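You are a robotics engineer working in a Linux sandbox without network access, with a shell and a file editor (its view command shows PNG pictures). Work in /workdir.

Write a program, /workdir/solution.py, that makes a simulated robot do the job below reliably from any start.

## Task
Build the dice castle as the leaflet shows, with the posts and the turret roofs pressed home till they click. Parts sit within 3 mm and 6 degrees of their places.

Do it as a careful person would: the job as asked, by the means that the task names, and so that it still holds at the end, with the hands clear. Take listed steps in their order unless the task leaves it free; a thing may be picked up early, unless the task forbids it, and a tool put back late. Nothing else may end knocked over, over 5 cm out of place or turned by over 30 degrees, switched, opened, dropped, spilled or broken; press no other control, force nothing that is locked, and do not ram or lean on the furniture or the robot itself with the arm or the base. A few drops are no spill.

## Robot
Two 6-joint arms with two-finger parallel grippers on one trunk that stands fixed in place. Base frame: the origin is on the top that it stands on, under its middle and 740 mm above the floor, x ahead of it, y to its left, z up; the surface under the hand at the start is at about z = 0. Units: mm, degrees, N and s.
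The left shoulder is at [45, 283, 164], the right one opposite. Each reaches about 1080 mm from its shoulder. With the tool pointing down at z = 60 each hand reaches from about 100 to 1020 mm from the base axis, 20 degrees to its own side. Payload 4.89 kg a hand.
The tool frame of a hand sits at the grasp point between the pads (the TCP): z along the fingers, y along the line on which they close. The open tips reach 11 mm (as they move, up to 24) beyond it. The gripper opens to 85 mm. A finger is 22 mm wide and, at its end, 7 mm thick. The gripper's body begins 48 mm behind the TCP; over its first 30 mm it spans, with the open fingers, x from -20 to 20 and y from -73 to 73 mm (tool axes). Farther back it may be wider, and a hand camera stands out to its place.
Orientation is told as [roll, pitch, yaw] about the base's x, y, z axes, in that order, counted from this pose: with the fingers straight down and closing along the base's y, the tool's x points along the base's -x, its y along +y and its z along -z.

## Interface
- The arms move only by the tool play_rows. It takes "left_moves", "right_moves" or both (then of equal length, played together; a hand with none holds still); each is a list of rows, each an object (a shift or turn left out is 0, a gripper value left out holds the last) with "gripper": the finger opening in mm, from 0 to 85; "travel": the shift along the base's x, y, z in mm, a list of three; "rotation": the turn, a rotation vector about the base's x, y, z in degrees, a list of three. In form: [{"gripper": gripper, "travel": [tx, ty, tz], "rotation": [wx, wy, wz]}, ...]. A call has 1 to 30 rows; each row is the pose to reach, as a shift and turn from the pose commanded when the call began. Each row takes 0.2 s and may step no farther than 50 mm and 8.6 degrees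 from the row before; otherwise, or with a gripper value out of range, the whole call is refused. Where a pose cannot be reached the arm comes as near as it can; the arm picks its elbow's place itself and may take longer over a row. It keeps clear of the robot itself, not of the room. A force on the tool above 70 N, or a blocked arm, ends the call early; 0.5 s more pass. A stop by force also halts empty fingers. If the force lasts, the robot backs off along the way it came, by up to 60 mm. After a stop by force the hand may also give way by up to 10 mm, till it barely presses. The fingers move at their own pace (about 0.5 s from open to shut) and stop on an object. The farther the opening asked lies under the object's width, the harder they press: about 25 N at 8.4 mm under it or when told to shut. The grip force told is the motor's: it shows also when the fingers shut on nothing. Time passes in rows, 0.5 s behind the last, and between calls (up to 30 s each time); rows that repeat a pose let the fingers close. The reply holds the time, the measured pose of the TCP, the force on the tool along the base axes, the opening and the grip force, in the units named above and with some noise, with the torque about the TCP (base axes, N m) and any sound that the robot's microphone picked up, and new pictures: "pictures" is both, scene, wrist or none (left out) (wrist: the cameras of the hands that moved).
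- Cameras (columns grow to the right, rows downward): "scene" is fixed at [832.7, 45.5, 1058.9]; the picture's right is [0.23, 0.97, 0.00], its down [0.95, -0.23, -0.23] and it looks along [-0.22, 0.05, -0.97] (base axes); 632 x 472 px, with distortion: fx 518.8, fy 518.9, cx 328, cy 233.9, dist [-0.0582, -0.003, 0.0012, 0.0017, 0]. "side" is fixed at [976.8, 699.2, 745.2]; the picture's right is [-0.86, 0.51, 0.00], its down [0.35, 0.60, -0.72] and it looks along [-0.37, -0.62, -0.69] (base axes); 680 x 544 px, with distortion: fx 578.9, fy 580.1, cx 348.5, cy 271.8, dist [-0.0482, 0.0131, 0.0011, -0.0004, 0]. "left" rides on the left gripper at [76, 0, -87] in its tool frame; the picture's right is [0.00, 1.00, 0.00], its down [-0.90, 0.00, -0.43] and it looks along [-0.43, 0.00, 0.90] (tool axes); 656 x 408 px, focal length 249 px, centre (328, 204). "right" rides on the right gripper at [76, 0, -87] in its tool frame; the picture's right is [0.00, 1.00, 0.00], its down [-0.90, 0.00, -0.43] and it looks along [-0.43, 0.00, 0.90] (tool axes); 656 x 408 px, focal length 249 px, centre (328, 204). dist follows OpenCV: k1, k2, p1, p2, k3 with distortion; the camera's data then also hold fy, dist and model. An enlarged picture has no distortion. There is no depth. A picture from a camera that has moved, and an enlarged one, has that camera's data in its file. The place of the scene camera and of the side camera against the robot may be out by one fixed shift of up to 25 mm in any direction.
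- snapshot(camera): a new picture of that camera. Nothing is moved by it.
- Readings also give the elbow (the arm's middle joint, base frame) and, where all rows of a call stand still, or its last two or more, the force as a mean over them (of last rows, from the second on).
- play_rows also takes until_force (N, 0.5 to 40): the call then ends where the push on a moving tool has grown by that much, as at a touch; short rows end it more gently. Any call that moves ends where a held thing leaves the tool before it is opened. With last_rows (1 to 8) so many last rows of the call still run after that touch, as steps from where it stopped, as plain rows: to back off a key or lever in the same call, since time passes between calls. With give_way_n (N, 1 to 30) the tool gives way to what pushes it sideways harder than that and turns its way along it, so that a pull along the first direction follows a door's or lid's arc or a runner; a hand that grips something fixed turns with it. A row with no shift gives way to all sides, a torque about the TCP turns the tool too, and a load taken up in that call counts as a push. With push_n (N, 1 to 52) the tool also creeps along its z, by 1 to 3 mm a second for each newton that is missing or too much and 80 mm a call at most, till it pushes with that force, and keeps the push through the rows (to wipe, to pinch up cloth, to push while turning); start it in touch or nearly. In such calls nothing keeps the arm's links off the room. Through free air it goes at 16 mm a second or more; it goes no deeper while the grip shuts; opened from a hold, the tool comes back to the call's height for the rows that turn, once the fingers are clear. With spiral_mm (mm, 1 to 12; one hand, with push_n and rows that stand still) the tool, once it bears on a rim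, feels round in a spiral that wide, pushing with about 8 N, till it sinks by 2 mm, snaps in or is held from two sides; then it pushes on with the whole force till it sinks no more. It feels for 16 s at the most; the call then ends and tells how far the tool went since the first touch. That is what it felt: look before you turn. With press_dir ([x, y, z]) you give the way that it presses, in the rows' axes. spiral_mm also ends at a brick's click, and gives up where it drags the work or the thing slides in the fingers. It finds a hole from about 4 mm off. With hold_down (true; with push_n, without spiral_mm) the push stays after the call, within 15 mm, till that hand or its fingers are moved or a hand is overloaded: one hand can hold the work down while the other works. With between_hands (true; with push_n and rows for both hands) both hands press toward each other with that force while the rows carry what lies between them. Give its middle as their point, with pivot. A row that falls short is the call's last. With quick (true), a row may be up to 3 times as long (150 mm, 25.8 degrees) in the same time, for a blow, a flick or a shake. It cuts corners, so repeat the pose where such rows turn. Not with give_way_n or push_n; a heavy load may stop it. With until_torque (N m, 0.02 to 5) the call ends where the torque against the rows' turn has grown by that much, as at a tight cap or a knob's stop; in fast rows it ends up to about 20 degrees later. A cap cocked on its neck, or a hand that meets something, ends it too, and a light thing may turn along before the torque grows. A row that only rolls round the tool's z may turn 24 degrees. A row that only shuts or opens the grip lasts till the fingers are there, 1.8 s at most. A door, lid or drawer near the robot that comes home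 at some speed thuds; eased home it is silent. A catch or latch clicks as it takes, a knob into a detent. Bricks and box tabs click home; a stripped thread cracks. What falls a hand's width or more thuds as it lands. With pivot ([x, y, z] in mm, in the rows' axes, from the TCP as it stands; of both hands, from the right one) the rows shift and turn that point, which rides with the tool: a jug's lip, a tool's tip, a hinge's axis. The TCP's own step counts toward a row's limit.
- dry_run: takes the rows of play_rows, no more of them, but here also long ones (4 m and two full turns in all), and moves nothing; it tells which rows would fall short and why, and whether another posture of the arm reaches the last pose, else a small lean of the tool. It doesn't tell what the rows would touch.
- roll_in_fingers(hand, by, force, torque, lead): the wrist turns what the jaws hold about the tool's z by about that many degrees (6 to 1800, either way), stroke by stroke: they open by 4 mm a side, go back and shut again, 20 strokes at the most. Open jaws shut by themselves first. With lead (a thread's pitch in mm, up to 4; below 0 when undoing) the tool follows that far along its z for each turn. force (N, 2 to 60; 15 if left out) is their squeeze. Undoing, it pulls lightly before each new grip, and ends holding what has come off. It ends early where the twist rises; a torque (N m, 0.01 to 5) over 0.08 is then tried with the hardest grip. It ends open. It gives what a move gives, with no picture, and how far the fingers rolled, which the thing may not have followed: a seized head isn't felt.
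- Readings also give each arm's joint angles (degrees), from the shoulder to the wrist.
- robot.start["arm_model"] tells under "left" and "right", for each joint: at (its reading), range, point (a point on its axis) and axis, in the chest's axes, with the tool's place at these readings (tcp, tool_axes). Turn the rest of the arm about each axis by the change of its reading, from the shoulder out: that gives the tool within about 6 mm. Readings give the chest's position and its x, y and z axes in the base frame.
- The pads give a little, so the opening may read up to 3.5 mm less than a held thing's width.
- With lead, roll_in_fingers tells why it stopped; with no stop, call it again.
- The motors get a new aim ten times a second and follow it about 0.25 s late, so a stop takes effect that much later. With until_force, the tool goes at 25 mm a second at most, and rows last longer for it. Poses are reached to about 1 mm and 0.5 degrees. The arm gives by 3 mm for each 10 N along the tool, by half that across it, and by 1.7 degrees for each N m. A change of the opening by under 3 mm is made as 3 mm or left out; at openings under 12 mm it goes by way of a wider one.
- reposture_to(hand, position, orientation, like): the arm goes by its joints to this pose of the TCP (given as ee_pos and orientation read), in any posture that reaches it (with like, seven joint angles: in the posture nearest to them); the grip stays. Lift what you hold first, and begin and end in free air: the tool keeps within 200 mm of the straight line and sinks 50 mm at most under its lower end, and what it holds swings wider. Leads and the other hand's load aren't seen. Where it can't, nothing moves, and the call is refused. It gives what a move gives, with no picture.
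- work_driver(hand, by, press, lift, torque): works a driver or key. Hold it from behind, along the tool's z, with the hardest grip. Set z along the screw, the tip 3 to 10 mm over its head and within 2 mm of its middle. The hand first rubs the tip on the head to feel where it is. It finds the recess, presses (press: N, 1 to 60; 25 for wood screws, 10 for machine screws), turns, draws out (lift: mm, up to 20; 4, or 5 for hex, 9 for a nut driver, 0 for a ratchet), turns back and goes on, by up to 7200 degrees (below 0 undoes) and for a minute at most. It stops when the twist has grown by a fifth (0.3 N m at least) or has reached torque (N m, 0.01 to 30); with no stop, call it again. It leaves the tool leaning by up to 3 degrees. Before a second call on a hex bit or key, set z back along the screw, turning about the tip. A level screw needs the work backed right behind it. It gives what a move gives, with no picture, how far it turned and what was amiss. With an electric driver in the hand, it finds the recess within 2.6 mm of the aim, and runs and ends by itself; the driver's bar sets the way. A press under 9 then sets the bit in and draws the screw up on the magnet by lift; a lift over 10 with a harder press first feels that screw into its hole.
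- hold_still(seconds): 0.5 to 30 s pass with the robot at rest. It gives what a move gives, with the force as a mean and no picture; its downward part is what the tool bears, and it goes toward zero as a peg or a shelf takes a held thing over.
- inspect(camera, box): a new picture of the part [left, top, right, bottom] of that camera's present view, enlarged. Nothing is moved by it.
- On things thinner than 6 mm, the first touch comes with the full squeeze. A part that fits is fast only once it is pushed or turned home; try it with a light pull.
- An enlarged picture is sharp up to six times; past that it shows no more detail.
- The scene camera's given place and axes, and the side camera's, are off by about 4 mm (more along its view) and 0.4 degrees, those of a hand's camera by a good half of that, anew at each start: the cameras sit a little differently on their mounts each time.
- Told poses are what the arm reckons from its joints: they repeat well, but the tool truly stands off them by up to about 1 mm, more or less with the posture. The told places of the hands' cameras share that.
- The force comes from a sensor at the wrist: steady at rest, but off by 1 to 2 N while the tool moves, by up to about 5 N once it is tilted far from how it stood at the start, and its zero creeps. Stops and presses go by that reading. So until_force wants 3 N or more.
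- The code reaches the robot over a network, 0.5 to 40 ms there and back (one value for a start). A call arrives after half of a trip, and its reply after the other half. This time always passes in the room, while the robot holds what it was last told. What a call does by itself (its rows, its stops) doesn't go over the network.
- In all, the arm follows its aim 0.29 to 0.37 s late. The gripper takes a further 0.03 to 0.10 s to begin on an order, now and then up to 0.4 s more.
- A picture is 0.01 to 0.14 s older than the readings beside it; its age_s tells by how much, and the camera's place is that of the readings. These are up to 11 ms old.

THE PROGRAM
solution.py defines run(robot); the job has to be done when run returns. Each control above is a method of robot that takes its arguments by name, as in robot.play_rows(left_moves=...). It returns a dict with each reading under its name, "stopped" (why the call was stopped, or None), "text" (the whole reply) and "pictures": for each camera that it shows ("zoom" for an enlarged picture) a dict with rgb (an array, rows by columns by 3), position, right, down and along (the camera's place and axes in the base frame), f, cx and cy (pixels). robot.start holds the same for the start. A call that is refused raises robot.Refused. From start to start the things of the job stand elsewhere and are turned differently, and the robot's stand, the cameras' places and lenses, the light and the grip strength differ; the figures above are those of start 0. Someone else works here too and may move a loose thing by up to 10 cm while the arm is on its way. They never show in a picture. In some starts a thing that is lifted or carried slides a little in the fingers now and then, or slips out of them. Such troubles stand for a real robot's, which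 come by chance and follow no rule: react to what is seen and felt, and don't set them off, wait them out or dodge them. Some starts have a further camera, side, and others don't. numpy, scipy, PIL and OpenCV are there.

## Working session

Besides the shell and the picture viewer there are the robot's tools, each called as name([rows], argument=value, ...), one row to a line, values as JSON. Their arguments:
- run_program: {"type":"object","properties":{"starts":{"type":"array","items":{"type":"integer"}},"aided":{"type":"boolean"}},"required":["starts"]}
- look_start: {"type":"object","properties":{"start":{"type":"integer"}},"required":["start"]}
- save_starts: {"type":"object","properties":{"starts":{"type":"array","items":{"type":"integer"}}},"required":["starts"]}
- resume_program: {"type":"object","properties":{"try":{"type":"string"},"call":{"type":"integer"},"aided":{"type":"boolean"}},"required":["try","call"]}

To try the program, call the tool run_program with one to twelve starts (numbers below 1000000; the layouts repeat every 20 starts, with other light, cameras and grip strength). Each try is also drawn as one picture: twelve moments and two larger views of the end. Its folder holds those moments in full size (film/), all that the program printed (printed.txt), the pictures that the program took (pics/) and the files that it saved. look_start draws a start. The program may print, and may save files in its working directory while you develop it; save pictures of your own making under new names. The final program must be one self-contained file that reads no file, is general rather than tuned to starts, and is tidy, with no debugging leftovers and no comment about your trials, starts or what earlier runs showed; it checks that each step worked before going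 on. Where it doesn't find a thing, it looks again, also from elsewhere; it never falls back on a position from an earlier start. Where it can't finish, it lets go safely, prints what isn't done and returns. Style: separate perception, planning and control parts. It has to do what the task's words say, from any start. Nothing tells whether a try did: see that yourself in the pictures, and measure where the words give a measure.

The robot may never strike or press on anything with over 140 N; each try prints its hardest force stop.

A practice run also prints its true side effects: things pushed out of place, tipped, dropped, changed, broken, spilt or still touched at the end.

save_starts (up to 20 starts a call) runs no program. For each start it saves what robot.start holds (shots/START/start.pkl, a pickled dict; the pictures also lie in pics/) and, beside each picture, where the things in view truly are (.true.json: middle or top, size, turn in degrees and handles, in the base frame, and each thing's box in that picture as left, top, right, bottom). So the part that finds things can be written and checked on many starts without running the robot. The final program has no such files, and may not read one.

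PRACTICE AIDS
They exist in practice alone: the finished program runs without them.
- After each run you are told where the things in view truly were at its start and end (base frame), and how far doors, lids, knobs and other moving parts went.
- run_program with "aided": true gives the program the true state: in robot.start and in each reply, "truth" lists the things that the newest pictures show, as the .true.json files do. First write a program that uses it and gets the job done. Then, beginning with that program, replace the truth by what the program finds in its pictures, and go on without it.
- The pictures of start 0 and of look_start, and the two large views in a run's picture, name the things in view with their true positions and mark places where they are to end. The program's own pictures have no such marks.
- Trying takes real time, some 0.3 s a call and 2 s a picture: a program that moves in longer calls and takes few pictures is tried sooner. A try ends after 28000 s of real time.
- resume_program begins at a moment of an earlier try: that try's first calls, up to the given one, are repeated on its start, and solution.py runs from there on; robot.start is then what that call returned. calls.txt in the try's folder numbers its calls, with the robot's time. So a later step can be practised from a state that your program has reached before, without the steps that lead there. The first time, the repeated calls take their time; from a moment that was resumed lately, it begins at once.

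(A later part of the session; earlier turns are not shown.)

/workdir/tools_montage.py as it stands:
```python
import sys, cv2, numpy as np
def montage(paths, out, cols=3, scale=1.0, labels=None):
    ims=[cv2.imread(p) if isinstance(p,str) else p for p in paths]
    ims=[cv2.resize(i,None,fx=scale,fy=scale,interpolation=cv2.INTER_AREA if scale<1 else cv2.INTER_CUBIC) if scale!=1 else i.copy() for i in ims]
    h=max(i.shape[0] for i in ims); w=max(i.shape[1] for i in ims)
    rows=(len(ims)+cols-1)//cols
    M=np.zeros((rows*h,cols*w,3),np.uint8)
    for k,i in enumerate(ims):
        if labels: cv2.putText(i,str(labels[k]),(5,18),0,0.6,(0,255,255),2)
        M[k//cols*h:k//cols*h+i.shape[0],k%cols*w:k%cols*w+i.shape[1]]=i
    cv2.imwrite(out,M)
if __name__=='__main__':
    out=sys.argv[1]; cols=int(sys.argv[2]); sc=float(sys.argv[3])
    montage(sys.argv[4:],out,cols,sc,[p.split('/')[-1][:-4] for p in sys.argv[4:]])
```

```bash
mkdir -p /workdir/src; cd /workdir; cat > src/a_geometry.py <<'E'
"""Builds the dice castle with two arms and their hand cameras.

Parts of this file: geometry, the kit's shapes, perception, planning, control, the job.
Poses are 4x4 matrices in the robot's base frame; units are mm, degrees, N and s.
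"""
import itertools

import cv2
import numpy as np
from scipy import ndimage
from scipy.spatial import ConvexHull, cKDTree
from scipy.spatial.transform import Rotation


# ======================================================================================
# Geometry
# ======================================================================================

X, Y, Z = np.eye(3)


def frame(position=(0, 0, 0), axes=None):
    pose = np.eye(4)
    pose[:3, 3] = position
    if axes is not None:
        pose[:3, :3] = axes
    return pose


def shift(x=0.0, y=0.0, z=0.0):
    return frame((x, y, z))


def turn(axis, degrees=1.0):
    """Rotation about an axis through the origin; the axis' length scales the angle."""
    return frame(axes=cv2.Rodrigues(np.radians(degrees) * np.asarray(axis, float))[0])


def inverse(pose):
    return frame(-pose[:3, :3].T @ pose[:3, 3], pose[:3, :3].T)


def apply(pose, points):
    return np.asarray(points, float) @ pose[:3, :3].T + pose[:3, 3]


def unit(vector):
    vector = np.asarray(vector, float)
    return vector / np.maximum(np.linalg.norm(vector, axis=-1, keepdims=True), 1e-12)


def turn_between(start, end):
    """Rotation vector (degrees, base axes) that takes one pose's axes to another's."""
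    return Rotation.from_matrix(end[:3, :3] @ start[:3, :3].T).as_rotvec(degrees=True)


def angle_between(a, b):
    return float(np.degrees(np.arccos(np.clip(unit(a) @ unit(b), -1, 1))))


def gap_between(a, b):
    """Distance and angle between two poses."""
    return float(np.linalg.norm(a[:3, 3] - b[:3, 3])), float(np.linalg.norm(turn_between(a, b)))


def blend(start, end, share):
    pose = turn(turn_between(start, end), share) @ start
    pose[:3, 3] = start[:3, 3] + share * (end[:3, 3] - start[:3, 3])
    return pose


def align(source, target):
    """The smallest rotation that takes one direction to another."""
    axis = np.cross(source, target)
    if np.linalg.norm(axis) < 1e-9:
        axis = np.cross(source, X if abs(unit(source)[0]) < 0.9 else Y)
    return turn(unit(axis), angle_between(source, target))


HAND_DOWN = turn(Y, 180)
E
cat > dev/kin.py <<'E'
class Kinematics:
    """Closed-form model of one six-joint arm; a left arm is handled as a mirrored right one."""

    def __init__(self, model, chest):
        point, axis = np.array(model["point"]) + chest, np.array(model["axis"])
        self.mirror = np.diag([1.0, np.sign(axis[0][2]), 1.0, 1.0])
        self.foot = apply(self.mirror, point[0])
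        self.limits = np.delete(np.array(model["range"]), 2, axis=0)
        across = lambda a, b, along: np.linalg.norm(np.cross(point[a] - point[b], unit(axis[along])))
        self.upper, self.fore, self.neck = across(3, 1, 1), across(4, 3, 1), across(6, 5, 6)
        self.offset = abs((point[5] - point[0]) @ axis[1])
        self.shoulder = abs((point[1] - point[0]) @ axis[1])
        self.tool = abs((np.array(model["tcp"]) + chest - point[5]) @ axis[6])

    def joints(self, pose):
        """Joint angles for a tool pose with the elbow up, or None where it is out of reach."""
        pose = self.mirror @ pose @ np.diag([1.0, self.mirror[1, 1], 1.0, 1.0])
        x_tool, z_tool = pose[:3, 0], pose[:3, 2]
        wrist = pose[:3, 3] - self.tool * z_tool - self.foot
        radius = np.hypot(wrist[0], wrist[1])
        if radius <= self.offset:
            return None
        pan = np.arctan2(wrist[1], wrist[0]) - np.arcsin(self.offset / radius)
        out, inward = np.array([np.cos(pan), np.sin(pan), 0]), np.array([-np.sin(pan), np.cos(pan), 0])
        swing = np.arccos(np.clip(z_tool @ inward, -1, 1))
        neck = unit(np.cross(z_tool, inward))
        knuckle = wrist - self.neck * neck
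        reach, height = knuckle @ out, knuckle[2]
        bend = (reach ** 2 + height ** 2 - self.upper ** 2 - self.fore ** 2) / (2 * self.upper * self.fore)
        if abs(bend) >= 1:
            return None
        elbow = np.arccos(bend)
        lift = np.arctan2(reach, height) - np.arctan2(self.fore * np.sin(elbow), self.upper + self.fore * bend)
        pitch = lift + elbow - np.arctan2(-neck[2], neck @ out)
        roll = np.arctan2(x_tool @ np.cross(neck, z_tool), -x_tool @ neck)
        angles = np.degrees([pan, lift, elbow, pitch, swing, roll])
        angles[3] = (angles[3] - self.limits[3, 0]) % 360 + self.limits[3, 0]
        return angles

    def chain(self, angles):
        """The tool pose and the corners of the arm's links, from the shoulder to the wrist."""
        pan, lift, elbow, pitch, swing, roll = np.radians(angles)
        out, inward = np.array([np.cos(pan), np.sin(pan), 0]), np.array([-np.sin(pan), np.cos(pan), 0])
        lean = lambda angle: out * np.sin(angle) + Z * np.cos(angle)
        neck = lean(lift + elbow - pitch + np.pi / 2)
        bend = self.foot + self.upper * lean(lift)
        knuckle = bend + self.fore * lean(lift + elbow)
        wrist = knuckle + self.offset * inward + self.neck * neck
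        z_tool = inward * np.cos(swing) + np.cross(inward, neck) * np.sin(swing)
        x_tool = np.cross(neck, z_tool) * np.sin(roll) - neck * np.cos(roll)
        pose = frame(wrist + self.tool * z_tool, np.column_stack([x_tool, np.cross(z_tool, x_tool), z_tool]))
        corners = [self.foot + self.shoulder * inward, bend + self.shoulder * inward, bend, knuckle,
                   knuckle + self.offset * inward, wrist]
        return self.mirror @ pose @ np.diag([1.0, self.mirror[1, 1], 1.0, 1.0]), apply(self.mirror, corners)
E
cat src/a_geometry.py dev/kin.py > /tmp/k.py; python3 - <<'E'
import sys,pickle; sys.path.insert(0,'/tmp')
from k import *
s=pickle.load(open('/workdir/shots/10/start.pkl','rb'))
K={h:Kinematics(s['arm_model'][h],np.array(s['chest position'])) for h in('left','right')}
print(vars(K['left']))
for l in pickle.load(open('/workdir/runs/004_start10/log.pkl','rb'))[::2]:
    h=l['cam']; st=l['st']
    P=frame(st[h+'_ee_pos'],Rotation.from_euler('xyz',st[h+'_orientation'],degrees=True).as_matrix())@HAND_DOWN
    q=np.delete(st[h+'_joint angles'],2)
    c=l['pic']; C=frame(c['position'],np.column_stack([c['right'],c['down'],c['along']])); M=inverse(P)@C
    print(h,np.round(K[h].joints(P)-q,2),np.round(gap_between(K[h].chain(q)[0],P),2),np.round(M[:3,3],2),np.round(M[:3,2],4))
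E
```

```text
{'mirror': array([[ 1.,  0.,  0.,  0.],
       [ 0., -1.,  0.,  0.],
       [ 0.,  0.,  1.,  0.],
       [ 0.,  0.,  0.,  1.]]), 'foot': array([  59.9, -420.1,  163.8]), 'limits': array([[-170.,  170.],
       [ -95.,  112.],
       [   2.,  164.],
       [ -66.,  273.],
       [-170.,  170.],
       [-175.,  175.]]), 'upper': np.float64(425.0659462742767), 'fore': np.float64(391.97747339461665), 'neck': np.float64(100.01024947474131), 'offset': np.float64(134.00411), 'shoulder': np.float64(138.02221999999998), 'tool': np.float64(242.00000000000006)}
right [-0.02 -0.05  0.05  0.06  0.02 -0.02] [0.46 0.06] [ 75.    -1.11 -86.5 ] [-4.300e-01  3.000e-04  9.028e-01]
right [-0.03 -0.03 -0.06 -0.03 -0.02  0.07] [0.96 0.12] [ 76.37  -0.36 -86.8 ] [-4.314e-01 -1.000e-04  9.022e-01]
right [-0.03  0.03 -0.04  0.    0.04 -0.01] [0.63 0.05] [ 75.13   1.04 -86.97] [-0.4294 -0.0019  0.9032]
right [ 0.01  0.01 -0.04 -0.04  0.01  0.01] [0.19 0.01] [ 75.44   0.9  -86.74] [-0.4293 -0.001   0.9032]
left [ 0.04 -0.    0.02  0.02  0.    0.04] [0.46 0.  ] [ 75.4  -0.1 -87.1] [-4.306e-01  4.000e-04  9.026e-01]
left [ 0.07 -0.01 -0.09 -0.1  -0.   -0.03] [1.04 0.1 ] [ 75.77  -0.2  -86.83] [-4.308e-01 -8.000e-04  9.025e-01]
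left [-0.04  0.04  0.    0.01  0.02  0.01] [0.64 0.06] [ 75.74   0.32 -86.88] [-4.302e-01 -3.000e-04  9.027e-01]
left [-0.    0.01  0.06  0.06 -0.02 -0.01] [0.59 0.03] [ 75.62   0.23 -87.21] [-4.287e-01  5.000e-04  9.035e-01]
right [-0.    0.18 -0.31 -0.2  -0.03 -0.04] [0.34 0.08] [ 75.13   1.04 -86.8 ] [-4.300e-01 -8.000e-04  9.028e-01]
left [ 0.03  0.01 -0.06 -0.07  0.02 -0.06] [0.34 0.07] [ 75.71   0.23 -86.54] [-4.294e-01 -7.000e-04  9.031e-01]
left [ 0.03  0.01 -0.06 -0.07  0.02 -0.06] [0.34 0.07] [ 75.71   0.23 -86.54] [-4.293e-01 -7.000e-04  9.032e-01]
left [ 0.03  0.04 -0.03  0.02 -0.01  0.06] [0.35 0.03] [ 75.82   0.24 -86.93] [-4.292e-01 -7.000e-04  9.032e-01]
```

```bash
cd /workdir; cat > dev/lib1.py <<'E'
import pickle,time,os
def rpy(r,p,y): return frame(axes=Rotation.from_euler('xyz',[r,p,y],degrees=True).as_matrix())@HAND_DOWN
def at(p,r=0,pi=0,y=0): return shift(*p)@rpy(r,pi,y)
CAM=frame([75.7,0,-86.9],np.column_stack([[0,1,0],[-.9028,0,-.43],[-.43,0,.9028]]))
class Bot:
    def __init__(s,robot):
        s.r=robot; s.st=robot.start; s.log=[]
        m=robot.start.get('arm_model') or pickle.load(open('/workdir/shots/10/start.pkl','rb'))['arm_model']
        s.K={h:Kinematics(m[h],np.array(robot.start['chest position'])) for h in('left','right')}
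    def pose(s,h): return at(s.st[h+'_ee_pos'],*s.st[h+'_orientation'])
    def call(s,name,**k):
        r=getattr(s.r,name)(**k)
        if 'left_ee_pos' in r: s.st=r
        if r.get('stopped'): print('  STOPPED',r['stopped'])
        for key in r:
            if 'reach' in key or 'sound' in key or 'heard' in key: print('  NOTE',key,r[key])
        return r
    def path(s,h,fn,step=40,g=None,hold=1,**k):
        P0=s.pose(h); S=[fn(u) for u in np.linspace(0,1,21)]
        d=max(max(gap_between(a,b)[0]/step,gap_between(a,b)[1]/7.5) for a,b in zip(S,S[1:]))*20
        n=int(max(1,np.ceil(1.57*d)))
        Ps=[fn((1-np.cos(np.pi*min(1,i/n)))/2) for i in range(1,n+1+hold)]
        for i in range(0,len(Ps),30):
            rows=[dict(travel=(P[:3,3]-P0[:3,3]).tolist(),rotation=turn_between(P0,P).tolist()) for P in Ps[i:i+30]]
            if g is not None:
                for r in rows: r['gripper']=g
            r=s.call('play_rows',**{h+'_moves':rows},**k); P0=Ps[i:i+30][-1]
        return r
    def line(s,h,P=None,**k):
        P0=s.pose(h); P=P0 if P is None else P
        return s.path(h,lambda u:blend(P0,P,u),**k)
    def by(s,h,x=0,y=0,z=0,**k): return s.line(h,shift(x,y,z)@s.pose(h),**k)
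    def jgo(s,h,P,**k):
        K=s.K[h]; q0=K.joints(s.pose(h)); q1=K.joints(P)
        assert q1 is not None and np.all(q1>K.limits[:,0]) and np.all(q1<K.limits[:,1]),q1
        return s.path(h,lambda u:K.chain(q0+(q1-q0)*u)[0],**k)
    def fine(s,h,P,**k):
        s.line(h,P,**k)
        if gap_between(P,s.pose(h))[0]>.25: s.line(h,P)
    def show(s,h,tag='',P=None):
        t=s.st; e='' if P is None else f'err {np.round(s.pose(h)[:3,3]-P[:3,3],1)} {np.round(turn_between(P,s.pose(h)),1)}'
        print(tag,'t',t['t'],t[h+'_ee_pos'],t[h+'_orientation'],e,'F',t[h+'_wrist_force'],'w',t[h+'_width'],t[h+'_gripper_force'])
    def zoom(s,h,P,z=6,tag=''):
        d=apply(inverse(s.pose(h)@CAM),P); W,H=656,408
        u,v=328+249.3*d[0]/d[2],204+249.3*d[1]/d[2]
        w,hh=W/z,H/z
        l=int(np.clip(u-w/2,0,W-w)); t=int(np.clip(v-hh/2,0,H-hh))
        pic=s.r.inspect(camera=h,box=[l,t,int(l+w),int(t+hh)])['pictures']['zoom']
        s.log.append(dict(tag=tag,cam=h,pic=pic,st={k:v for k,v in s.st.items() if k not in('pictures','text')}))
        return pic
    def save(s): pickle.dump(s.log,open('log.pkl','wb'))
    def aim(s,P,dist,R,up=0):
        a=np.radians(25.5-up); R=R[:3,:3]
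        return frame(np.array(P,float)-dist*(R@[-np.sin(a),0,np.cos(a)])-R@CAM[:3,3],R)
E
cat > dev/e3.py <<'E'
def run(robot):
    b=Bot(robot); t0=time.time()
    h='right'; o='left'
    b.jgo(o,at([600,450,320])); b.jgo(h,at([600,-200,300]))
    def pick(h,p,yaw,op):
        b.jgo(h,at([p[0],p[1],230],0,0,yaw),g=op); b.fine(h,at(p,0,0,yaw)); b.show(h,'at',at(p,0,0,yaw))
        b.line(h,g=0,hold=3); b.show(h,'grip'); b.by(h,z=20,step=8); b.show(h); b.line(h,at([p[0],p[1],260],0,0,yaw))
    def display(h,o,c,yaws,zs,tag,dist=170):
        R=rpy(0,-64.5,-90 if o=='left' else 90)
        b.jgo(h,at([c[0],c[1],c[2]],0,0,yaws[0]))
        b.jgo(o,b.aim(np.add(c,[0,0,zs[0][0]]),dist,R))
        for y in yaws:
            b.jgo(h,at(c,0,0,y),hold=2)
            for dz,z in zs: b.zoom(o,np.add(c,[0,0,dz]),z,tag=tag)
    def drop(h,o,p,yaw):
        b.jgo(o,at([600,450,320] if o=='left' else [600,-200,320]))
        b.jgo(h,at([p[0],p[1],260],0,0,yaw)); b.fine(h,at(np.add(p,[0,0,20]),0,0,yaw)); b.line(h,at(p,0,0,yaw),until_force=8); b.line(h,g=b.st[h+'_width']+15,hold=2); b.by(h,z=150)
    # small steps
    P=b.pose(h)
    for i in range(3): b.call('hold_still',seconds=1); b.show(h,'still',P)
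    for d in [(0.3,0,0),(0,0.3,0),(0,0,0.3),(-0.3,0,0),(0,-.3,0),(1,0,0),(0,1,0),(-1,-1,0)]:
        P=b.pose(h); b.by(h,*d); b.show(h,str(d),P)
    pick(h,[500,5,130],0,40)
    b.zoom(h,[500,5,190],1,tag='post_own'); b.zoom(h,[500,5,140],6,tag='post_own')
    display(h,o,[620,30,380],[0,45],[(-115,6),(-60,1.8),(0,4)],'post')
    b.jgo(o,b.aim([620,30,430],260,rpy(0,-64.5,-90)))
    for y in (0,90):
        b.jgo(h,at([620,30,380],0,0,y)); b.zoom(o,[620,30,440],1.2,tag='hand')
    drop(h,o,[500,5,130],0)
    # ring by a bar
    c=apply(shift(618,-2,0)@turn(Z,-23),[0,-36,32])
    pick(h,c,-23,30)
    b.jgo(h,at([620,0,380],-50,0,0)); b.jgo(o,b.aim([620,30,330],190,rpy(0,-75,-90)))
    b.zoom(o,apply(b.pose(h),[0,36,20]),2,tag='ring')
    b.jgo(h,at([620,0,350],60,0,0)); b.zoom(o,apply(b.pose(h),[0,36,20]),2,tag='ring')
    b.jgo(h,at([620,0,350],0,0,0)); b.zoom(o,apply(b.pose(h),[0,36,20]),2,tag='ring')
    drop(h,o,c,-23)
    h,o=o,h
    b.jgo(o,at([600,-200,320]))
    for p,yaw,op,zs,tag in [([635,275,0],90,30,[(-35,2.5)],'orange'),([631,385,0],90,30,[(-30,2.5)],'yellow'),([730,285,85],90,30,[(-45,2.5),(-75,6)],'banner'),([502,275,115],90,30,[(-60,1.8)],'gate')]:
        if tag=='orange': p=[650,275,90]
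        if tag=='yellow': p=[615,385,90]
        pick(h,p,yaw,op)
        display(h,o,[600,120,380],[90,0],zs,tag)
        drop(h,o,p,yaw)
    b.save(); print(time.time()-t0)
E
cat src/a_geometry.py dev/kin.py dev/lib1.py dev/e3.py > solution.py
```

```text
(no output)
```

run_program(starts=[10], aided=true)

```text
start 10: the program crashed; ended at 79 s after 49 calls; force stops 0; side effects: tower crown is still touched; picture: runs/005_start10/film.png
truly, at the start (base frame, mm): dice ramp middle [615.0, -165.0, 26.0], turned 90.0 degrees; battlement ring middle [618.0, -2.0, 19.0], turned -113.0 degrees; gate wall middle [501.0, 275.0, 56.0], turned 90.0 degrees; plain wall middle [501.0, 375.0, 56.0], turned 90.0 degrees; window wall middle [530.0, 459.0, 62.0], turned -180.0 degrees; window wall middle [530.0, 519.0, 62.0], turned -180.0 degrees; orange baffle middle [634.0, 275.0, 46.0], turned 90.0 degrees; yellow baffle middle [631.0, 385.0, 58.0], turned 90.0 degrees; banner middle [730.0, 285.0, 44.0], turned 90.0 degrees; banner middle [730.0, 385.0, 44.0], turned 90.0 degrees; corner post middle [500.0, 5.0, 71.0], turned 90.0 degrees; corner post middle [500.0, -60.0, 71.0], turned 90.0 degrees; corner post middle [500.0, -125.0, 71.0], turned 90.0 degrees; corner post middle [500.0, -190.0, 71.0], turned 90.0 degrees; turret roof middle [662.0, -164.0, 14.0], turned -166.0 degrees; turret roof middle [496.0, 85.0, 14.0], turned 42.0 degrees
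truly, at the end (base frame, mm): dice ramp middle [615.0, -165.0, 26.0], turned 90.0 degrees; battlement ring middle [620.0, 1.0, 247.0], turned -113.0 degrees; gate wall middle [501.0, 275.0, 56.0], turned 90.0 degrees; plain wall middle [501.0, 375.0, 56.0], turned 90.0 degrees; window wall middle [530.0, 459.0, 62.0], turned -180.0 degrees; window wall middle [530.0, 519.0, 62.0], turned -180.0 degrees; orange baffle middle [634.0, 275.0, 46.0], turned 90.0 degrees; yellow baffle middle [631.0, 385.0, 58.0], turned 90.0 degrees; banner middle [730.0, 285.0, 44.0], turned 90.0 degrees; banner middle [730.0, 385.0, 44.0], turned 90.0 degrees; corner post middle [500.0, 5.0, 71.0], turned 90.0 degrees; corner post middle [500.0, -60.0, 71.0], turned 90.0 degrees; corner post middle [500.0, -125.0, 71.0], turned 90.0 degrees; corner post middle [500.0, -190.0, 71.0], turned 90.0 degrees; turret roof middle [662.0, -164.0, 14.0], turned -166.0 degrees; turret roof middle [496.0, 85.0, 14.0], turned 42.0 degrees
still t 4.8 [599.7, -200.0, 300.1] [0.1, 0.0, -0.2] err [ 0.1 -0.2 -0.1] [0. 0. 0.] F [0.3, -1.0, 0.1] w 85.3 0.0
still t 6.3 [599.7, -200.0, 300.2] [0.1, 0.0, -0.2] err [ 0.1 -0.2  0. ] [0. 0. 0.] F [0.0, -0.5, -0.2] w 85.3 0.1
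still t 7.8 [599.7, -200.0, 300.2] [0.1, 0.0, -0.2] err [ 0.1 -0.2  0. ] [0. 0. 0.] F [0.1, -0.6, -0.5] w 85.3 0.1
(0.3, 0, 0) t 8.8 [599.7, -200.0, 300.2] [0.1, 0.0, -0.2] err [0. 0. 0.] [0. 0. 0.] F [0.1, -0.5, -0.4] w 85.3 0.0
(0, 0.3, 0) t 9.9 [599.7, -200.0, 300.2] [0.1, 0.0, -0.2] err [0. 0. 0.] [0. 0. 0.] F [0.1, -0.2, -0.4] w 85.3 0.0
(0, 0, 0.3) t 10.9 [599.7, -200.0, 300.2] [0.1, 0.0, -0.2] err [0. 0. 0.] [0. 0. 0.] F [0.3, -0.6, -0.7] w 85.3 0.0
(-0.3, 0, 0) t 11.9 [599.7, -200.0, 300.2] [0.1, 0.0, -0.2] err [0. 0. 0.] [0. 0. 0.] F [-0.1, -0.8, -0.4] w 85.3 0.1
(0, -0.3, 0) t 13.0 [599.7, -199.9, 300.1] [0.1, 0.0, -0.2] err [ 0.   0.1 -0.1] [0. 0. 0.] F [-0.1, -0.9, -0.1] w 85.3 0.0
(1, 0, 0) t 14.0 [600.7, -200.1, 300.3] [0.1, 0.0, -0.2] err [ 1.  -0.2  0.2] [0. 0. 0.] F [-0.3, -0.4, -0.5] w 85.3 0.1
(0, 1, 0) t 15.0 [600.8, -199.3, 300.0] [0.1, 0.0, -0.2] err [ 0.1  0.8 -0.3] [0. 0. 0.] F [0.1, -0.6, -0.3] w 85.3 0.0
(-1, -1, 0) t 16.0 [599.8, -200.2, 300.2] [0.1, 0.0, -0.2] err [-1.  -0.9  0.2] [0. 0. 0.] F [-0.6, -0.3, -0.2] w 85.3 0.0
at t 21.5 [499.2, 4.4, 130.5] [-0.1, 0.1, -0.2] err [-0.8 -0.6  0.5] [-0.1  0.1 -0.2] F [0.2, -0.1, 0.6] w 40.5 0.1
grip t 23.4 [499.2, 4.4, 130.5] [-0.1, 0.1, 0.3]  F [0.2, -0.7, 1.2] w 16.0 24.8
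 t 25.0 [499.7, 5.1, 150.1] [-0.1, 0.1, 0.3]  F [0.3, -0.5, -0.3] w 16.0 25.1
at t 73.3 [603.3, -35.2, 31.3] [0.2, 0.0, -23.3] err [-0.6 -0.1 -0.7] [ 0.2 -0.1 -0.3] F [0.2, 0.0, 0.3] w 31.2 0.1
grip t 74.9 [603.3, -35.2, 31.3] [0.2, -0.1, -22.8]  F [-0.2, 0.1, 0.2] w 8.8 24.6
 t 76.5 [603.6, -35.2, 51.8] [0.2, 0.0, -22.8]  F [0.4, 0.1, -0.9] w 8.8 24.7
Traceback (most recent call last):
  File "solution.py", line 221, in run
    b.jgo(h,at([620,0,380],-50,0,0)); b.jgo(o,b.aim([620,30,330],190,rpy(0,-75,-90)))
    ~~~~~^^^^^^^^^^^^^^^^^^^^^^^^^^^
  File "solution.py", line 169, in jgo
    assert q1 is not None and np.all(q1>K.limits[:,0]) and np.all(q1<K.limits[:,1]),q1
           ^^^^^^^^^^^^^^^^^^^^^^^^^^^^^^^^^^^^^^^^^^^^^^^^^^^^^^^^^^^^^^^^^^^^^^^^
AssertionError: None
```

```bash
cd /workdir; python3 tools_montage.py m1.png 3 1 $(ls runs/005_start10/pics/*zoom.png); python3 - <<'E'
s=open('dev/e3.py').read()
a=s.index("    # small steps"); b=s.index("    # ring by a bar")
s=s[:a]+s[b:]
s=s.replace("b.jgo(h,at([620,0,380],-50,0,0)); b.jgo(o,b.aim([620,30,330],190,rpy(0,-75,-90)))","b.jgo(h,at([600,-20,380],0,0,0)); b.jgo(o,b.aim([600,30,360],190,rpy(0,-75,-90)))")
s=s.replace("b.jgo(h,at([620,0,350],60,0,0)); b.zoom(o,apply(b.pose(h),[0,36,20]),2,tag='ring')","b.jgo(h,at([600,-20,330],60,0,0)); b.zoom(o,apply(b.pose(h),[0,36,20]),2,tag='ring')")
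s=s.replace("b.jgo(h,at([620,0,350],0,0,0)); b.zoom(o,apply(b.pose(h),[0,36,20]),2,tag='ring')","b.jgo(h,at([600,-20,340],0,0,0)); b.zoom(o,apply(b.pose(h),[0,36,20]),2,tag='ring')")
s=s.replace("    h,o=o,h\n","""    pick(h,[615,-165,35],0,65); display(h,o,[600,30,380],[0,70],[(-15,2.5)],'ramp'); drop(h,o,[615,-165,35],0)
    h,o=o,h
""")
open('dev/e3.py','w').write(s)
E
cat src/a_geometry.py dev/kin.py dev/lib1.py dev/e3.py > solution.py
```

```text
(no output)
```

run_program(starts=[10], aided=true)

```text
start 10: the program ran to its end; ended at 268 s after 119 calls; force stops 0; side effects: none; picture: runs/006_start10/film.png
truly, at the start (base frame, mm): dice ramp middle [615.0, -165.0, 26.0], turned 90.0 degrees; battlement ring middle [618.0, -2.0, 19.0], turned -113.0 degrees; gate wall middle [501.0, 275.0, 56.0], turned 90.0 degrees; plain wall middle [501.0, 375.0, 56.0], turned 90.0 degrees; window wall middle [530.0, 459.0, 62.0], turned -180.0 degrees; window wall middle [530.0, 519.0, 62.0], turned -180.0 degrees; orange baffle middle [634.0, 275.0, 46.0], turned 90.0 degrees; yellow baffle middle [631.0, 385.0, 58.0], turned 90.0 degrees; banner middle [730.0, 285.0, 44.0], turned 90.0 degrees; banner middle [730.0, 385.0, 44.0], turned 90.0 degrees; corner post middle [500.0, 5.0, 71.0], turned 90.0 degrees; corner post middle [500.0, -60.0, 71.0], turned 90.0 degrees; corner post middle [500.0, -125.0, 71.0], turned 90.0 degrees; corner post middle [500.0, -190.0, 71.0], turned 90.0 degrees; turret roof middle [662.0, -164.0, 14.0], turned -166.0 degrees; turret roof middle [496.0, 85.0, 14.0], turned 42.0 degrees
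truly, at the end (base frame, mm): dice ramp middle [615.0, -164.0, 26.0], turned 90.0 degrees; battlement ring middle [618.0, 1.0, 19.0], turned -113.0 degrees; gate wall middle [497.0, 271.0, 59.0], turned 90.0 degrees; plain wall middle [497.0, 375.0, 56.0], turned 90.0 degrees; window wall middle [530.0, 463.0, 61.0], turned -180.0 degrees; window wall middle [530.0, 523.0, 61.0], turned -180.0 degrees; orange baffle middle [634.0, 275.0, 46.0], turned 90.0 degrees; yellow baffle middle [631.0, 386.0, 58.0], turned 90.0 degrees; banner middle [730.0, 285.0, 44.0], turned 90.0 degrees; banner middle [730.0, 385.0, 44.0], turned 90.0 degrees; corner post middle [500.0, 5.0, 71.0], turned 90.0 degrees; corner post middle [500.0, -60.0, 71.0], turned 90.0 degrees; corner post middle [500.0, -125.0, 71.0], turned 90.0 degrees; corner post middle [500.0, -190.0, 71.0], turned 90.0 degrees; turret roof middle [662.0, -164.0, 14.0], turned -166.0 degrees; turret roof middle [496.0, 85.0, 14.0], turned 42.0 degrees
at t 9.2 [604.7, -34.2, 32.2] [0.0, -0.4, -22.9] err [0.8 0.9 0.2] [-0.2 -0.4  0.1] F [0.1, 0.2, 0.3] w 29.5 0.2
grip t 10.8 [604.7, -34.2, 32.3] [0.0, -0.4, -22.9]  F [0.3, 0.5, 0.4] w 8.8 24.9
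 t 12.4 [604.8, -34.2, 52.0] [0.0, -0.4, -22.9]  F [-0.7, -0.7, -0.5] w 8.8 25.0
at t 52.7 [615.1, -165.0, 35.4] [0.1, 0.1, -0.1] err [0.1 0.  0.4] [ 0.1  0.1 -0.1] F [0.5, -0.3, 0.6] w 65.7 0.1
grip t 54.3 [615.1, -165.0, 35.6] [0.0, 0.0, -0.1]  F [0.5, 0.2, 3.0] w 50.0 24.7
 t 56.0 [614.8, -165.1, 54.7] [0.0, 0.1, -0.1]  F [0.1, -0.2, -0.5] w 50.0 24.9
at t 99.2 [650.1, 274.8, 90.4] [-0.1, -0.2, 90.1] err [ 0.1 -0.2  0.4] [ 0.2 -0.1  0.1] F [-0.2, 0.1, -0.4] w 30.0 0.1
grip t 100.9 [650.1, 274.8, 90.5] [-0.1, -0.2, 90.1]  F [-0.2, 0.4, 0.1] w 9.9 24.5
 t 102.5 [649.9, 274.7, 109.6] [-0.1, -0.2, 90.1]  F [-0.1, -0.3, -0.4] w 9.9 24.9
at t 142.2 [614.8, 384.4, 89.6] [-0.2, 0.0, 90.0] err [-0.2 -0.6 -0.4] [-0.  -0.2  0. ] F [-0.2, 0.8, 0.0] w 30.4 0.1
grip t 144.0 [614.8, 384.4, 90.0] [-0.2, -0.1, 90.0]  F [-0.2, -0.1, 1.4] w 9.9 25.0
 t 145.7 [614.5, 384.2, 109.7] [-0.2, 0.0, 90.0]  F [-0.9, -0.1, -0.7] w 9.9 24.9
at t 186.3 [730.2, 285.1, 85.2] [-0.2, -0.4, 90.3] err [0.2 0.1 0.2] [ 0.4 -0.2  0.3] F [-0.3, 0.1, 1.2] w 30.4 0.1
grip t 188.0 [730.2, 285.1, 85.1] [-0.2, -0.4, 90.3]  F [-1.1, 0.0, 0.6] w 4.8 22.1
 t 189.6 [730.1, 285.0, 104.4] [-0.1, -0.4, 90.4]  F [0.0, 0.0, 0.3] w 4.8 22.6
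at t 230.7 [501.7, 275.4, 115.8] [0.1, 0.3, 90.1] err [-0.3  0.4  0.8] [-0.3  0.1  0.1] F [-0.6, 0.2, -0.3] w 30.0 0.0
grip t 232.5 [501.6, 275.4, 115.7] [0.3, 0.3, 90.1]  F [-0.8, -0.1, 0.0] w 3.2 20.4
 t 234.2 [502.1, 275.3, 135.4] [-0.1, 0.4, 90.1]  F [0.1, -0.8, -1.0] w 3.2 20.8
  STOPPED stopped in row 1 (left hand): the force on the tool changed by as much as was asked; the commanded pose now lies on the row's line, as far along as the tool got
134.86856818199158
```

View /workdir/m1.png

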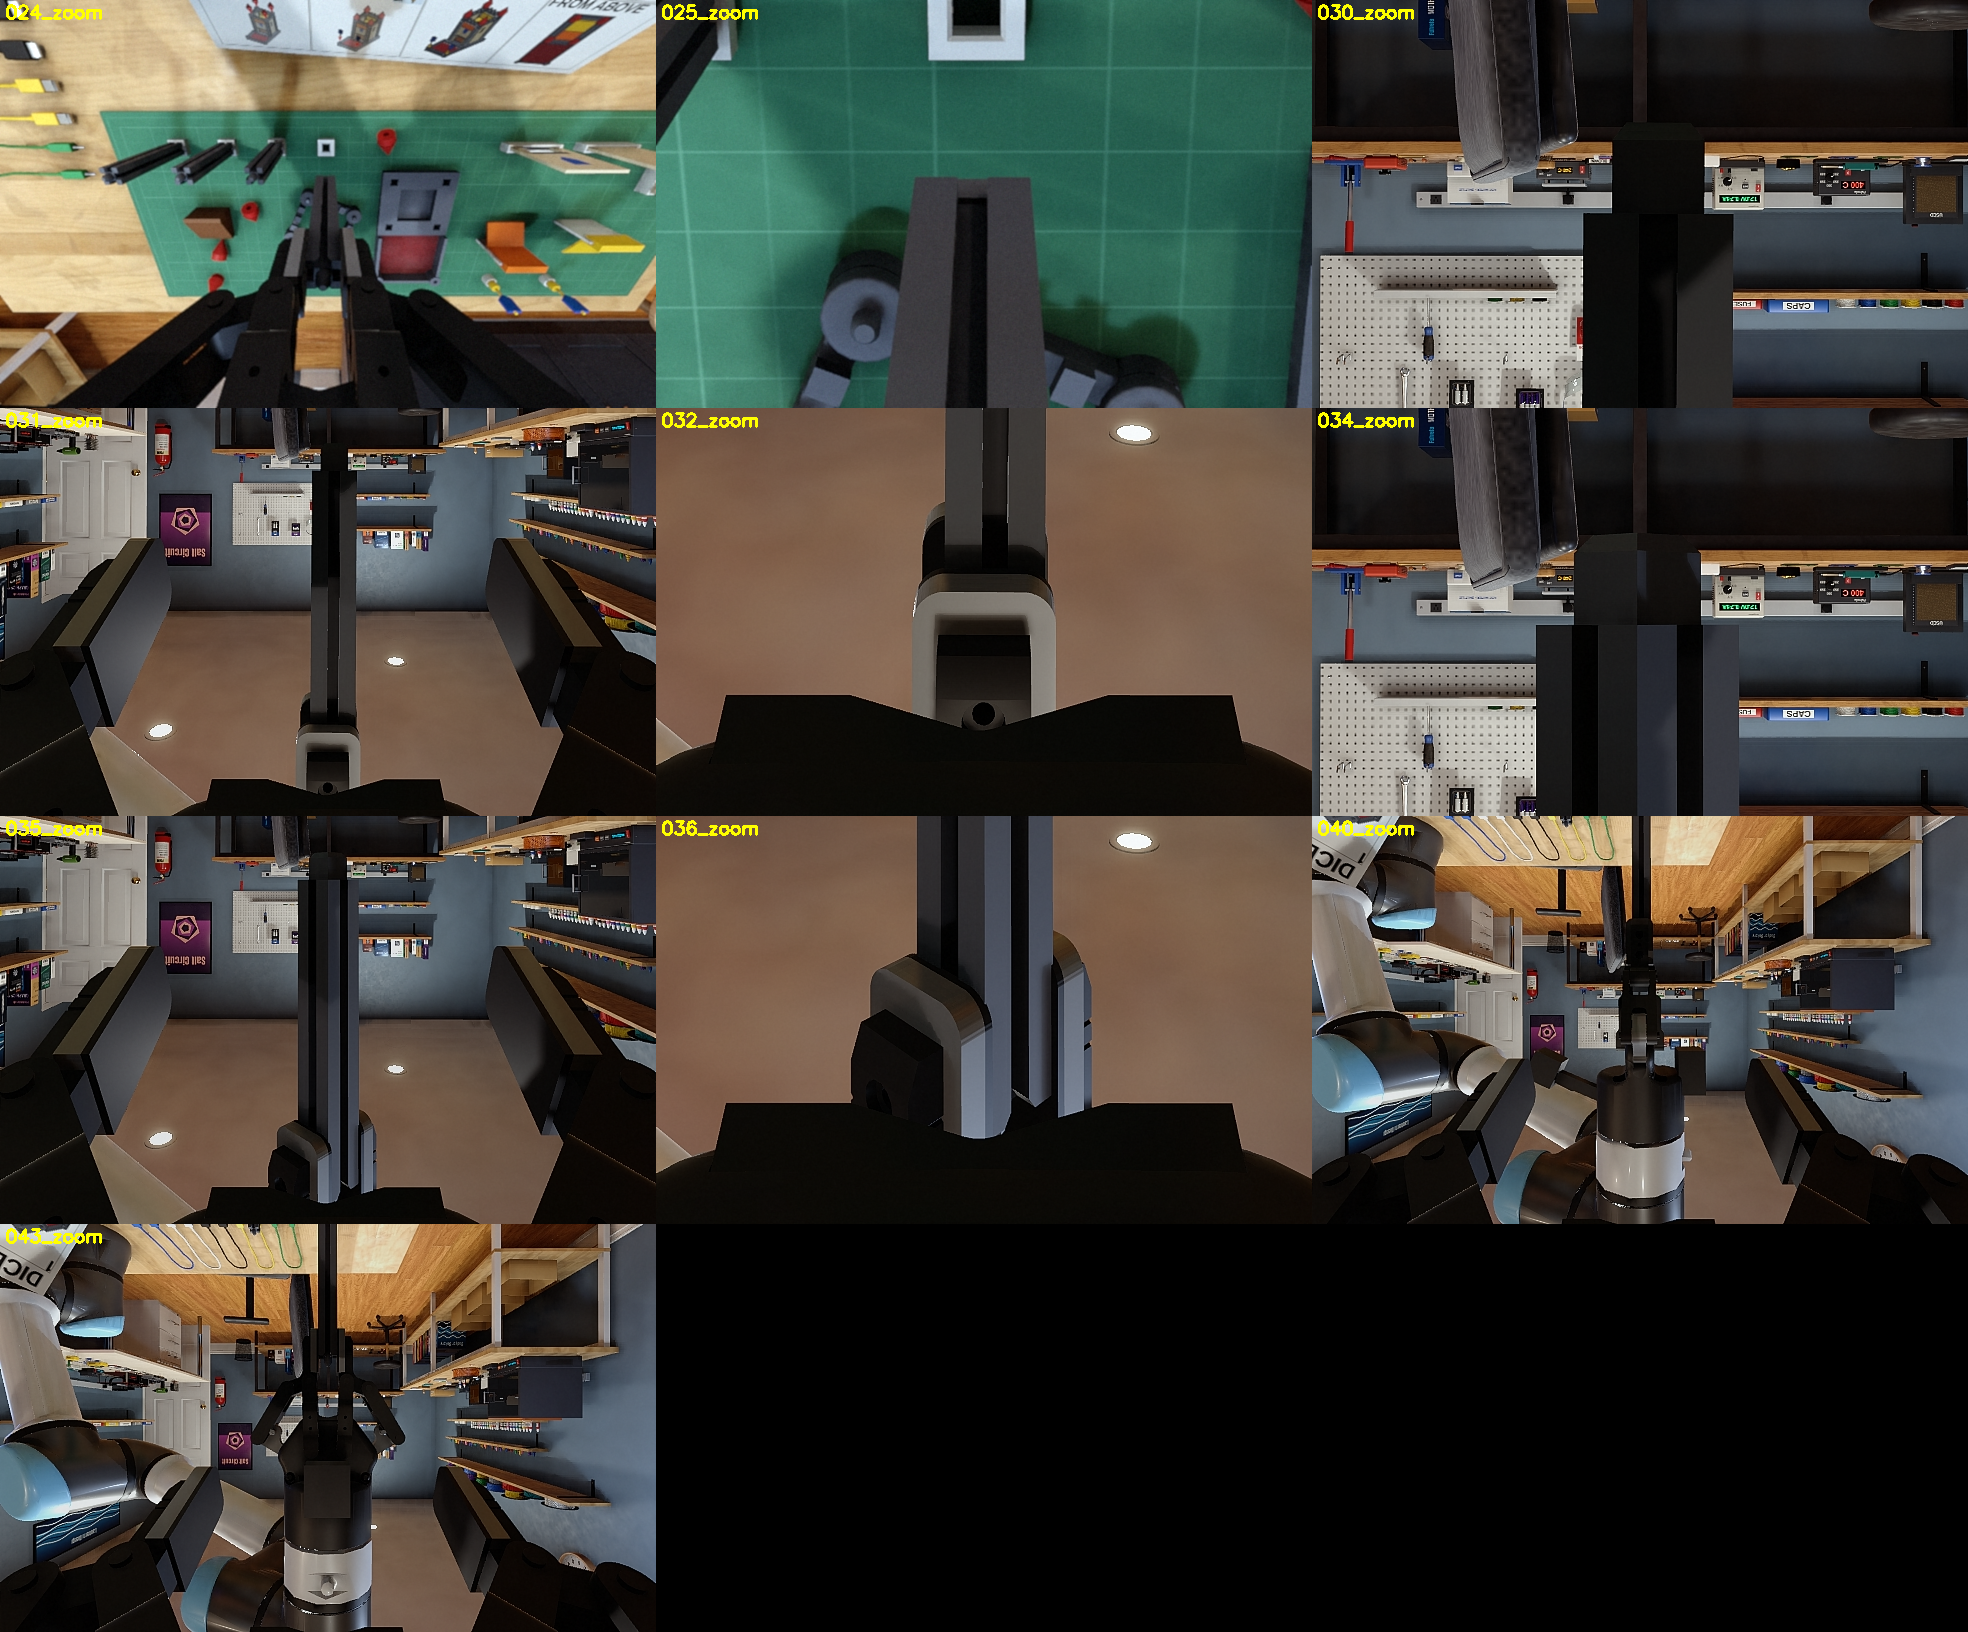

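```bash
cd /workdir; python3 - <<'E'
from tools_montage import *
import pickle
L=pickle.load(open('runs/006_start10/log.pkl','rb'))
g=lambda im:np.uint8(255*(im[::-1,::-1,::-1]/255.)**0.6)
print([l['tag'] for l in L])
montage([np.ascontiguousarray(g(l['pic']['rgb'])[:,90:570]) for l in L],'m1.png',4,1,[f"{i}{l['tag']}" for i,l in enumerate(L)])
E
```

```text
['ring', 'ring', 'ring', 'ramp', 'ramp', 'orange', 'orange', 'yellow', 'yellow', 'banner', 'banner', 'banner', 'banner', 'gate', 'gate']
```

View /workdir/m1.png

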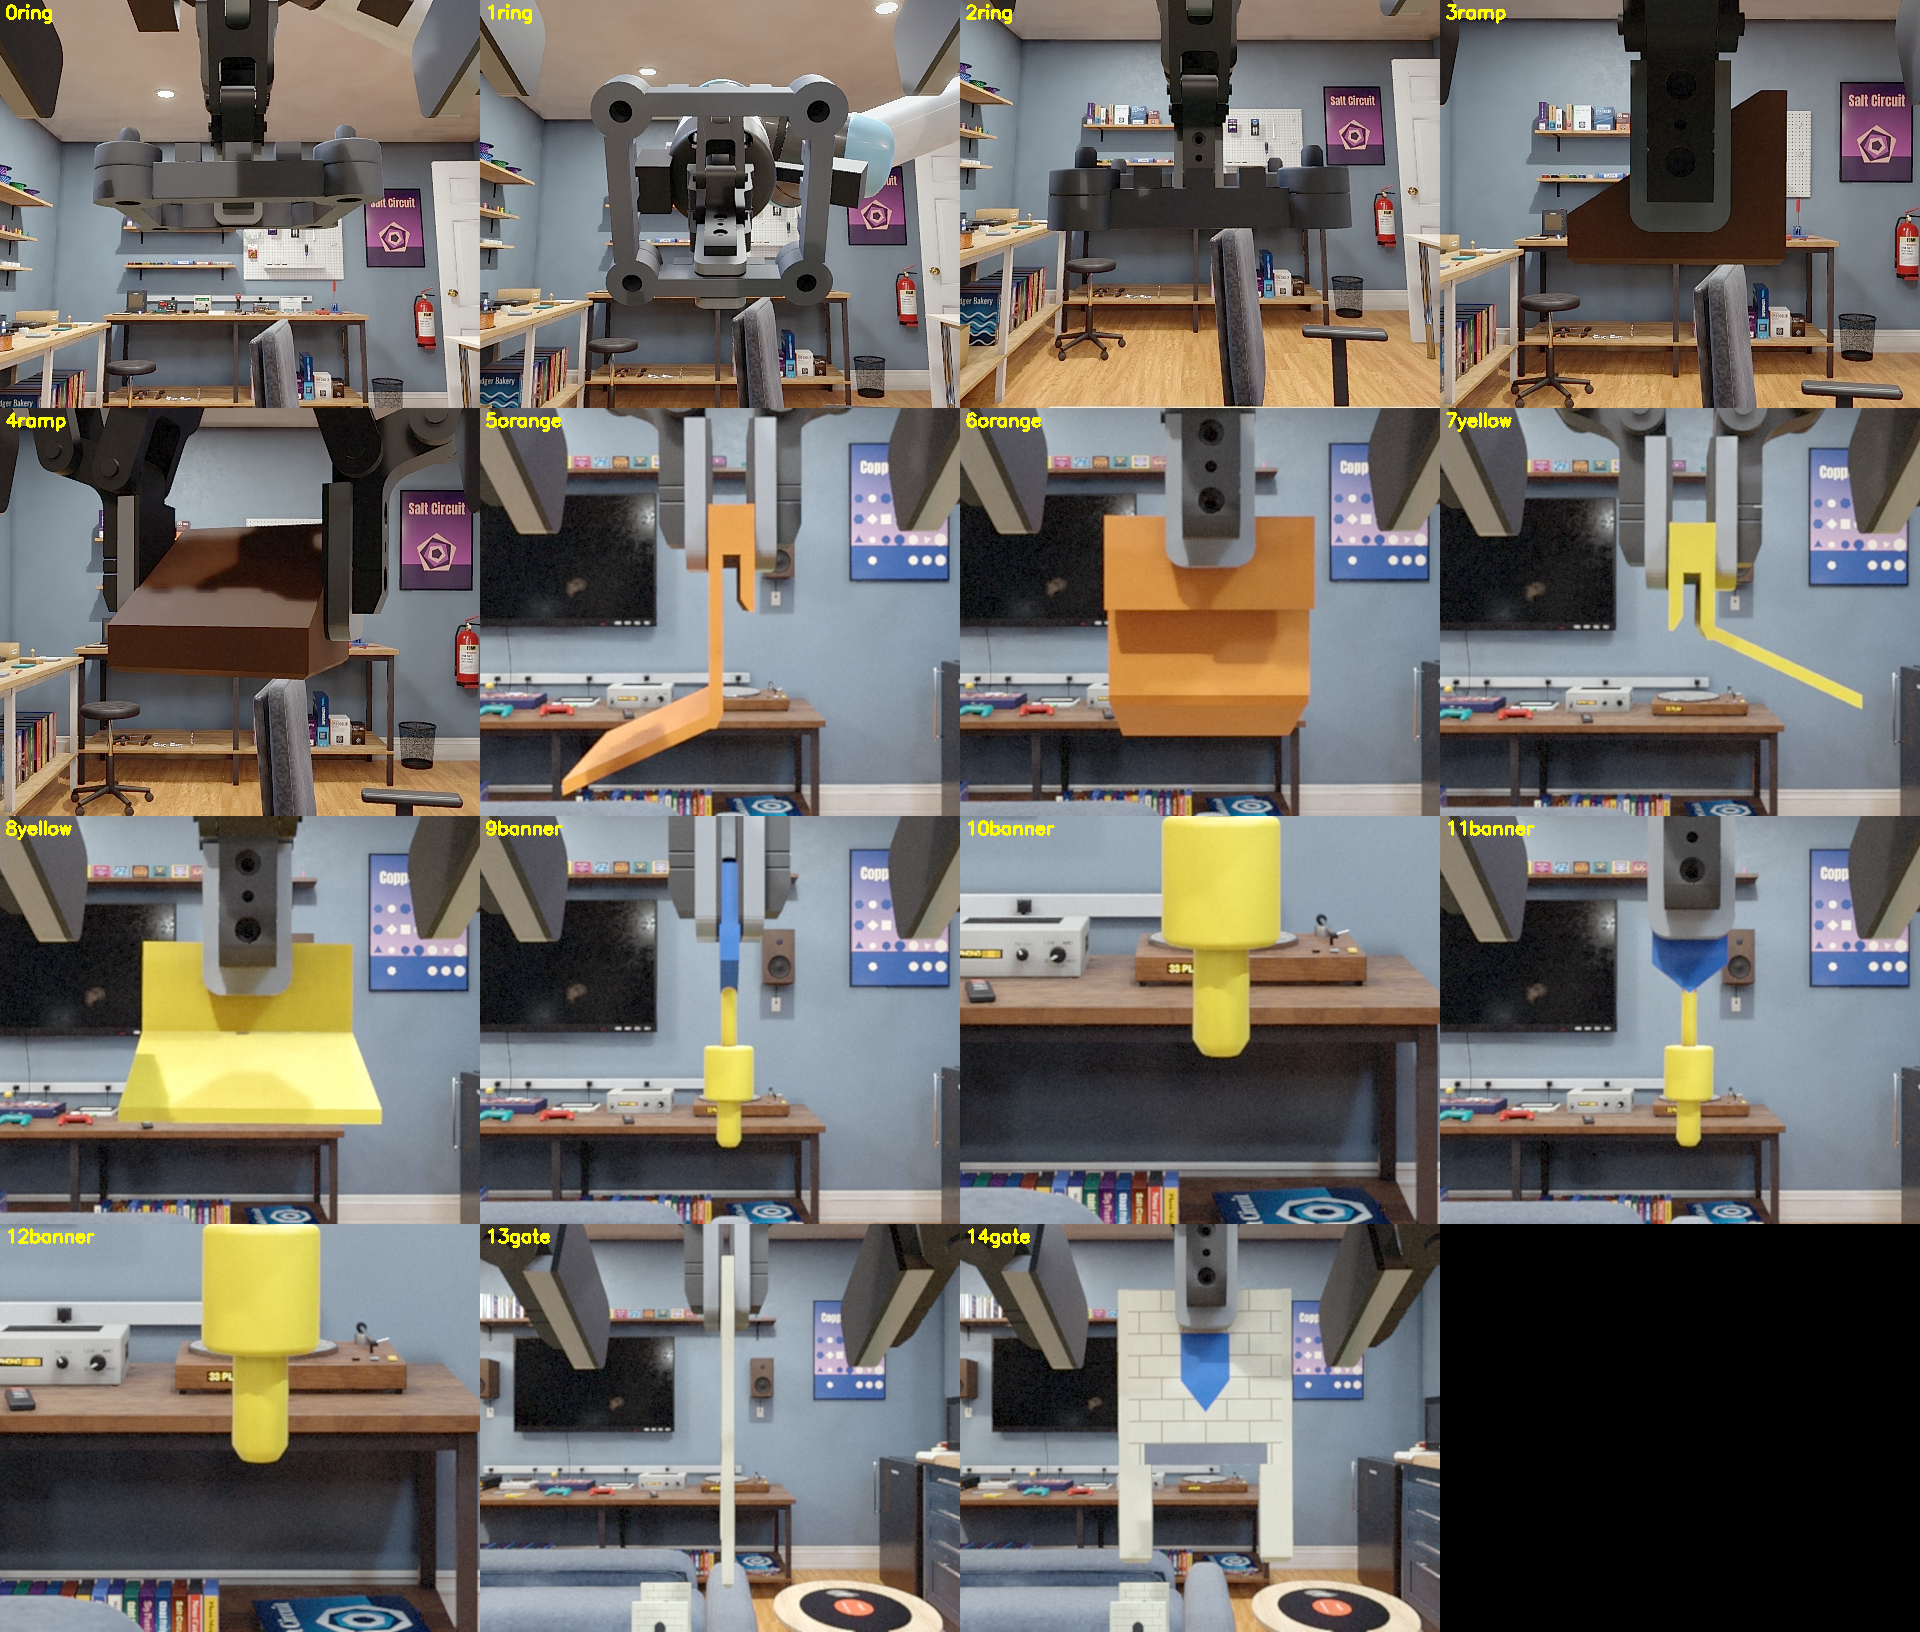

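```bash
cd /workdir; cat > dev/rect.py <<'E'
import sys,pickle,json; sys.path.insert(0,'/tmp')
import numpy as np,cv2
def rect(c,o,u,v,ur,vr,s,grid=10,gamma=0.7):
    U,V=np.meshgrid(np.arange(ur[0],ur[1],1/s),np.arange(vr[1],vr[0],-1/s))
    P=np.array(o)+U[...,None]*np.array(u)+V[...,None]*np.array(v)-np.array(c['position'])
    z=P@c['along']; x=c['cx']+c['f']*(P@c['right'])/z-.5; y=c['cy']+c['f']*(P@c['down'])/z-.5
    im=cv2.remap(np.ascontiguousarray(c['rgb'][...,::-1]),x.astype('f'),y.astype('f'),cv2.INTER_CUBIC)
    im=np.uint8(255*(im/255.)**gamma); ov=im.copy()
    for a in range(int(np.ceil(ur[0]/grid))*grid,int(ur[1]),grid):
        X=int(round((a-ur[0])*s)); cv2.line(ov,(X,0),(X,im.shape[0]),(0,255,255),1); cv2.putText(im,str(a),(X+1,im.shape[0]-3),0,.35,(255,255,255))
    for a in range(int(np.ceil(vr[0]/grid))*grid,int(vr[1]),grid):
        Y=int(round((vr[1]-a)*s)); cv2.line(ov,(0,Y),(im.shape[1],Y),(0,255,255),1); cv2.putText(im,str(a),(0,Y-1),0,.35,(255,255,255))
    return cv2.addWeighted(im,.75,ov,.25,0)
def load(p):
    c=json.load(open(p+'.json')); c['rgb']=cv2.imread(p+'.png')[...,::-1]; return c
E
python3 - <<'E'
import sys; sys.path.insert(0,'dev')
from rect import *; from tools_montage import montage
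L=pickle.load(open('runs/004_start10/log.pkl','rb'))
a=rect(L[9]['pic'],[575,130,20],[0,1,0],[-1,0,0],(-65,65),(-145,60),4)
b=rect(L[14]['pic'],[575,130,20],[0,1,0],[-1,0,0],(-65,65),(-145,60),4)
M=pickle.load(open('runs/004_start10/log.pkl','rb'))
c=rect(load('runs/005_start10/pics/040_zoom'),[620,30,380],[-1,0,0],[0,0,1],(-60,120),(-40,260),2.7,20,.5)
d=rect(load('runs/005_start10/pics/043_zoom'),[620,30,380],[-1,0,0],[0,0,1],(-80,80),(-40,260),2.7,20,.5)
montage([a,b,c,d],'m1.png',4)
E
```

```text
(no output)
```

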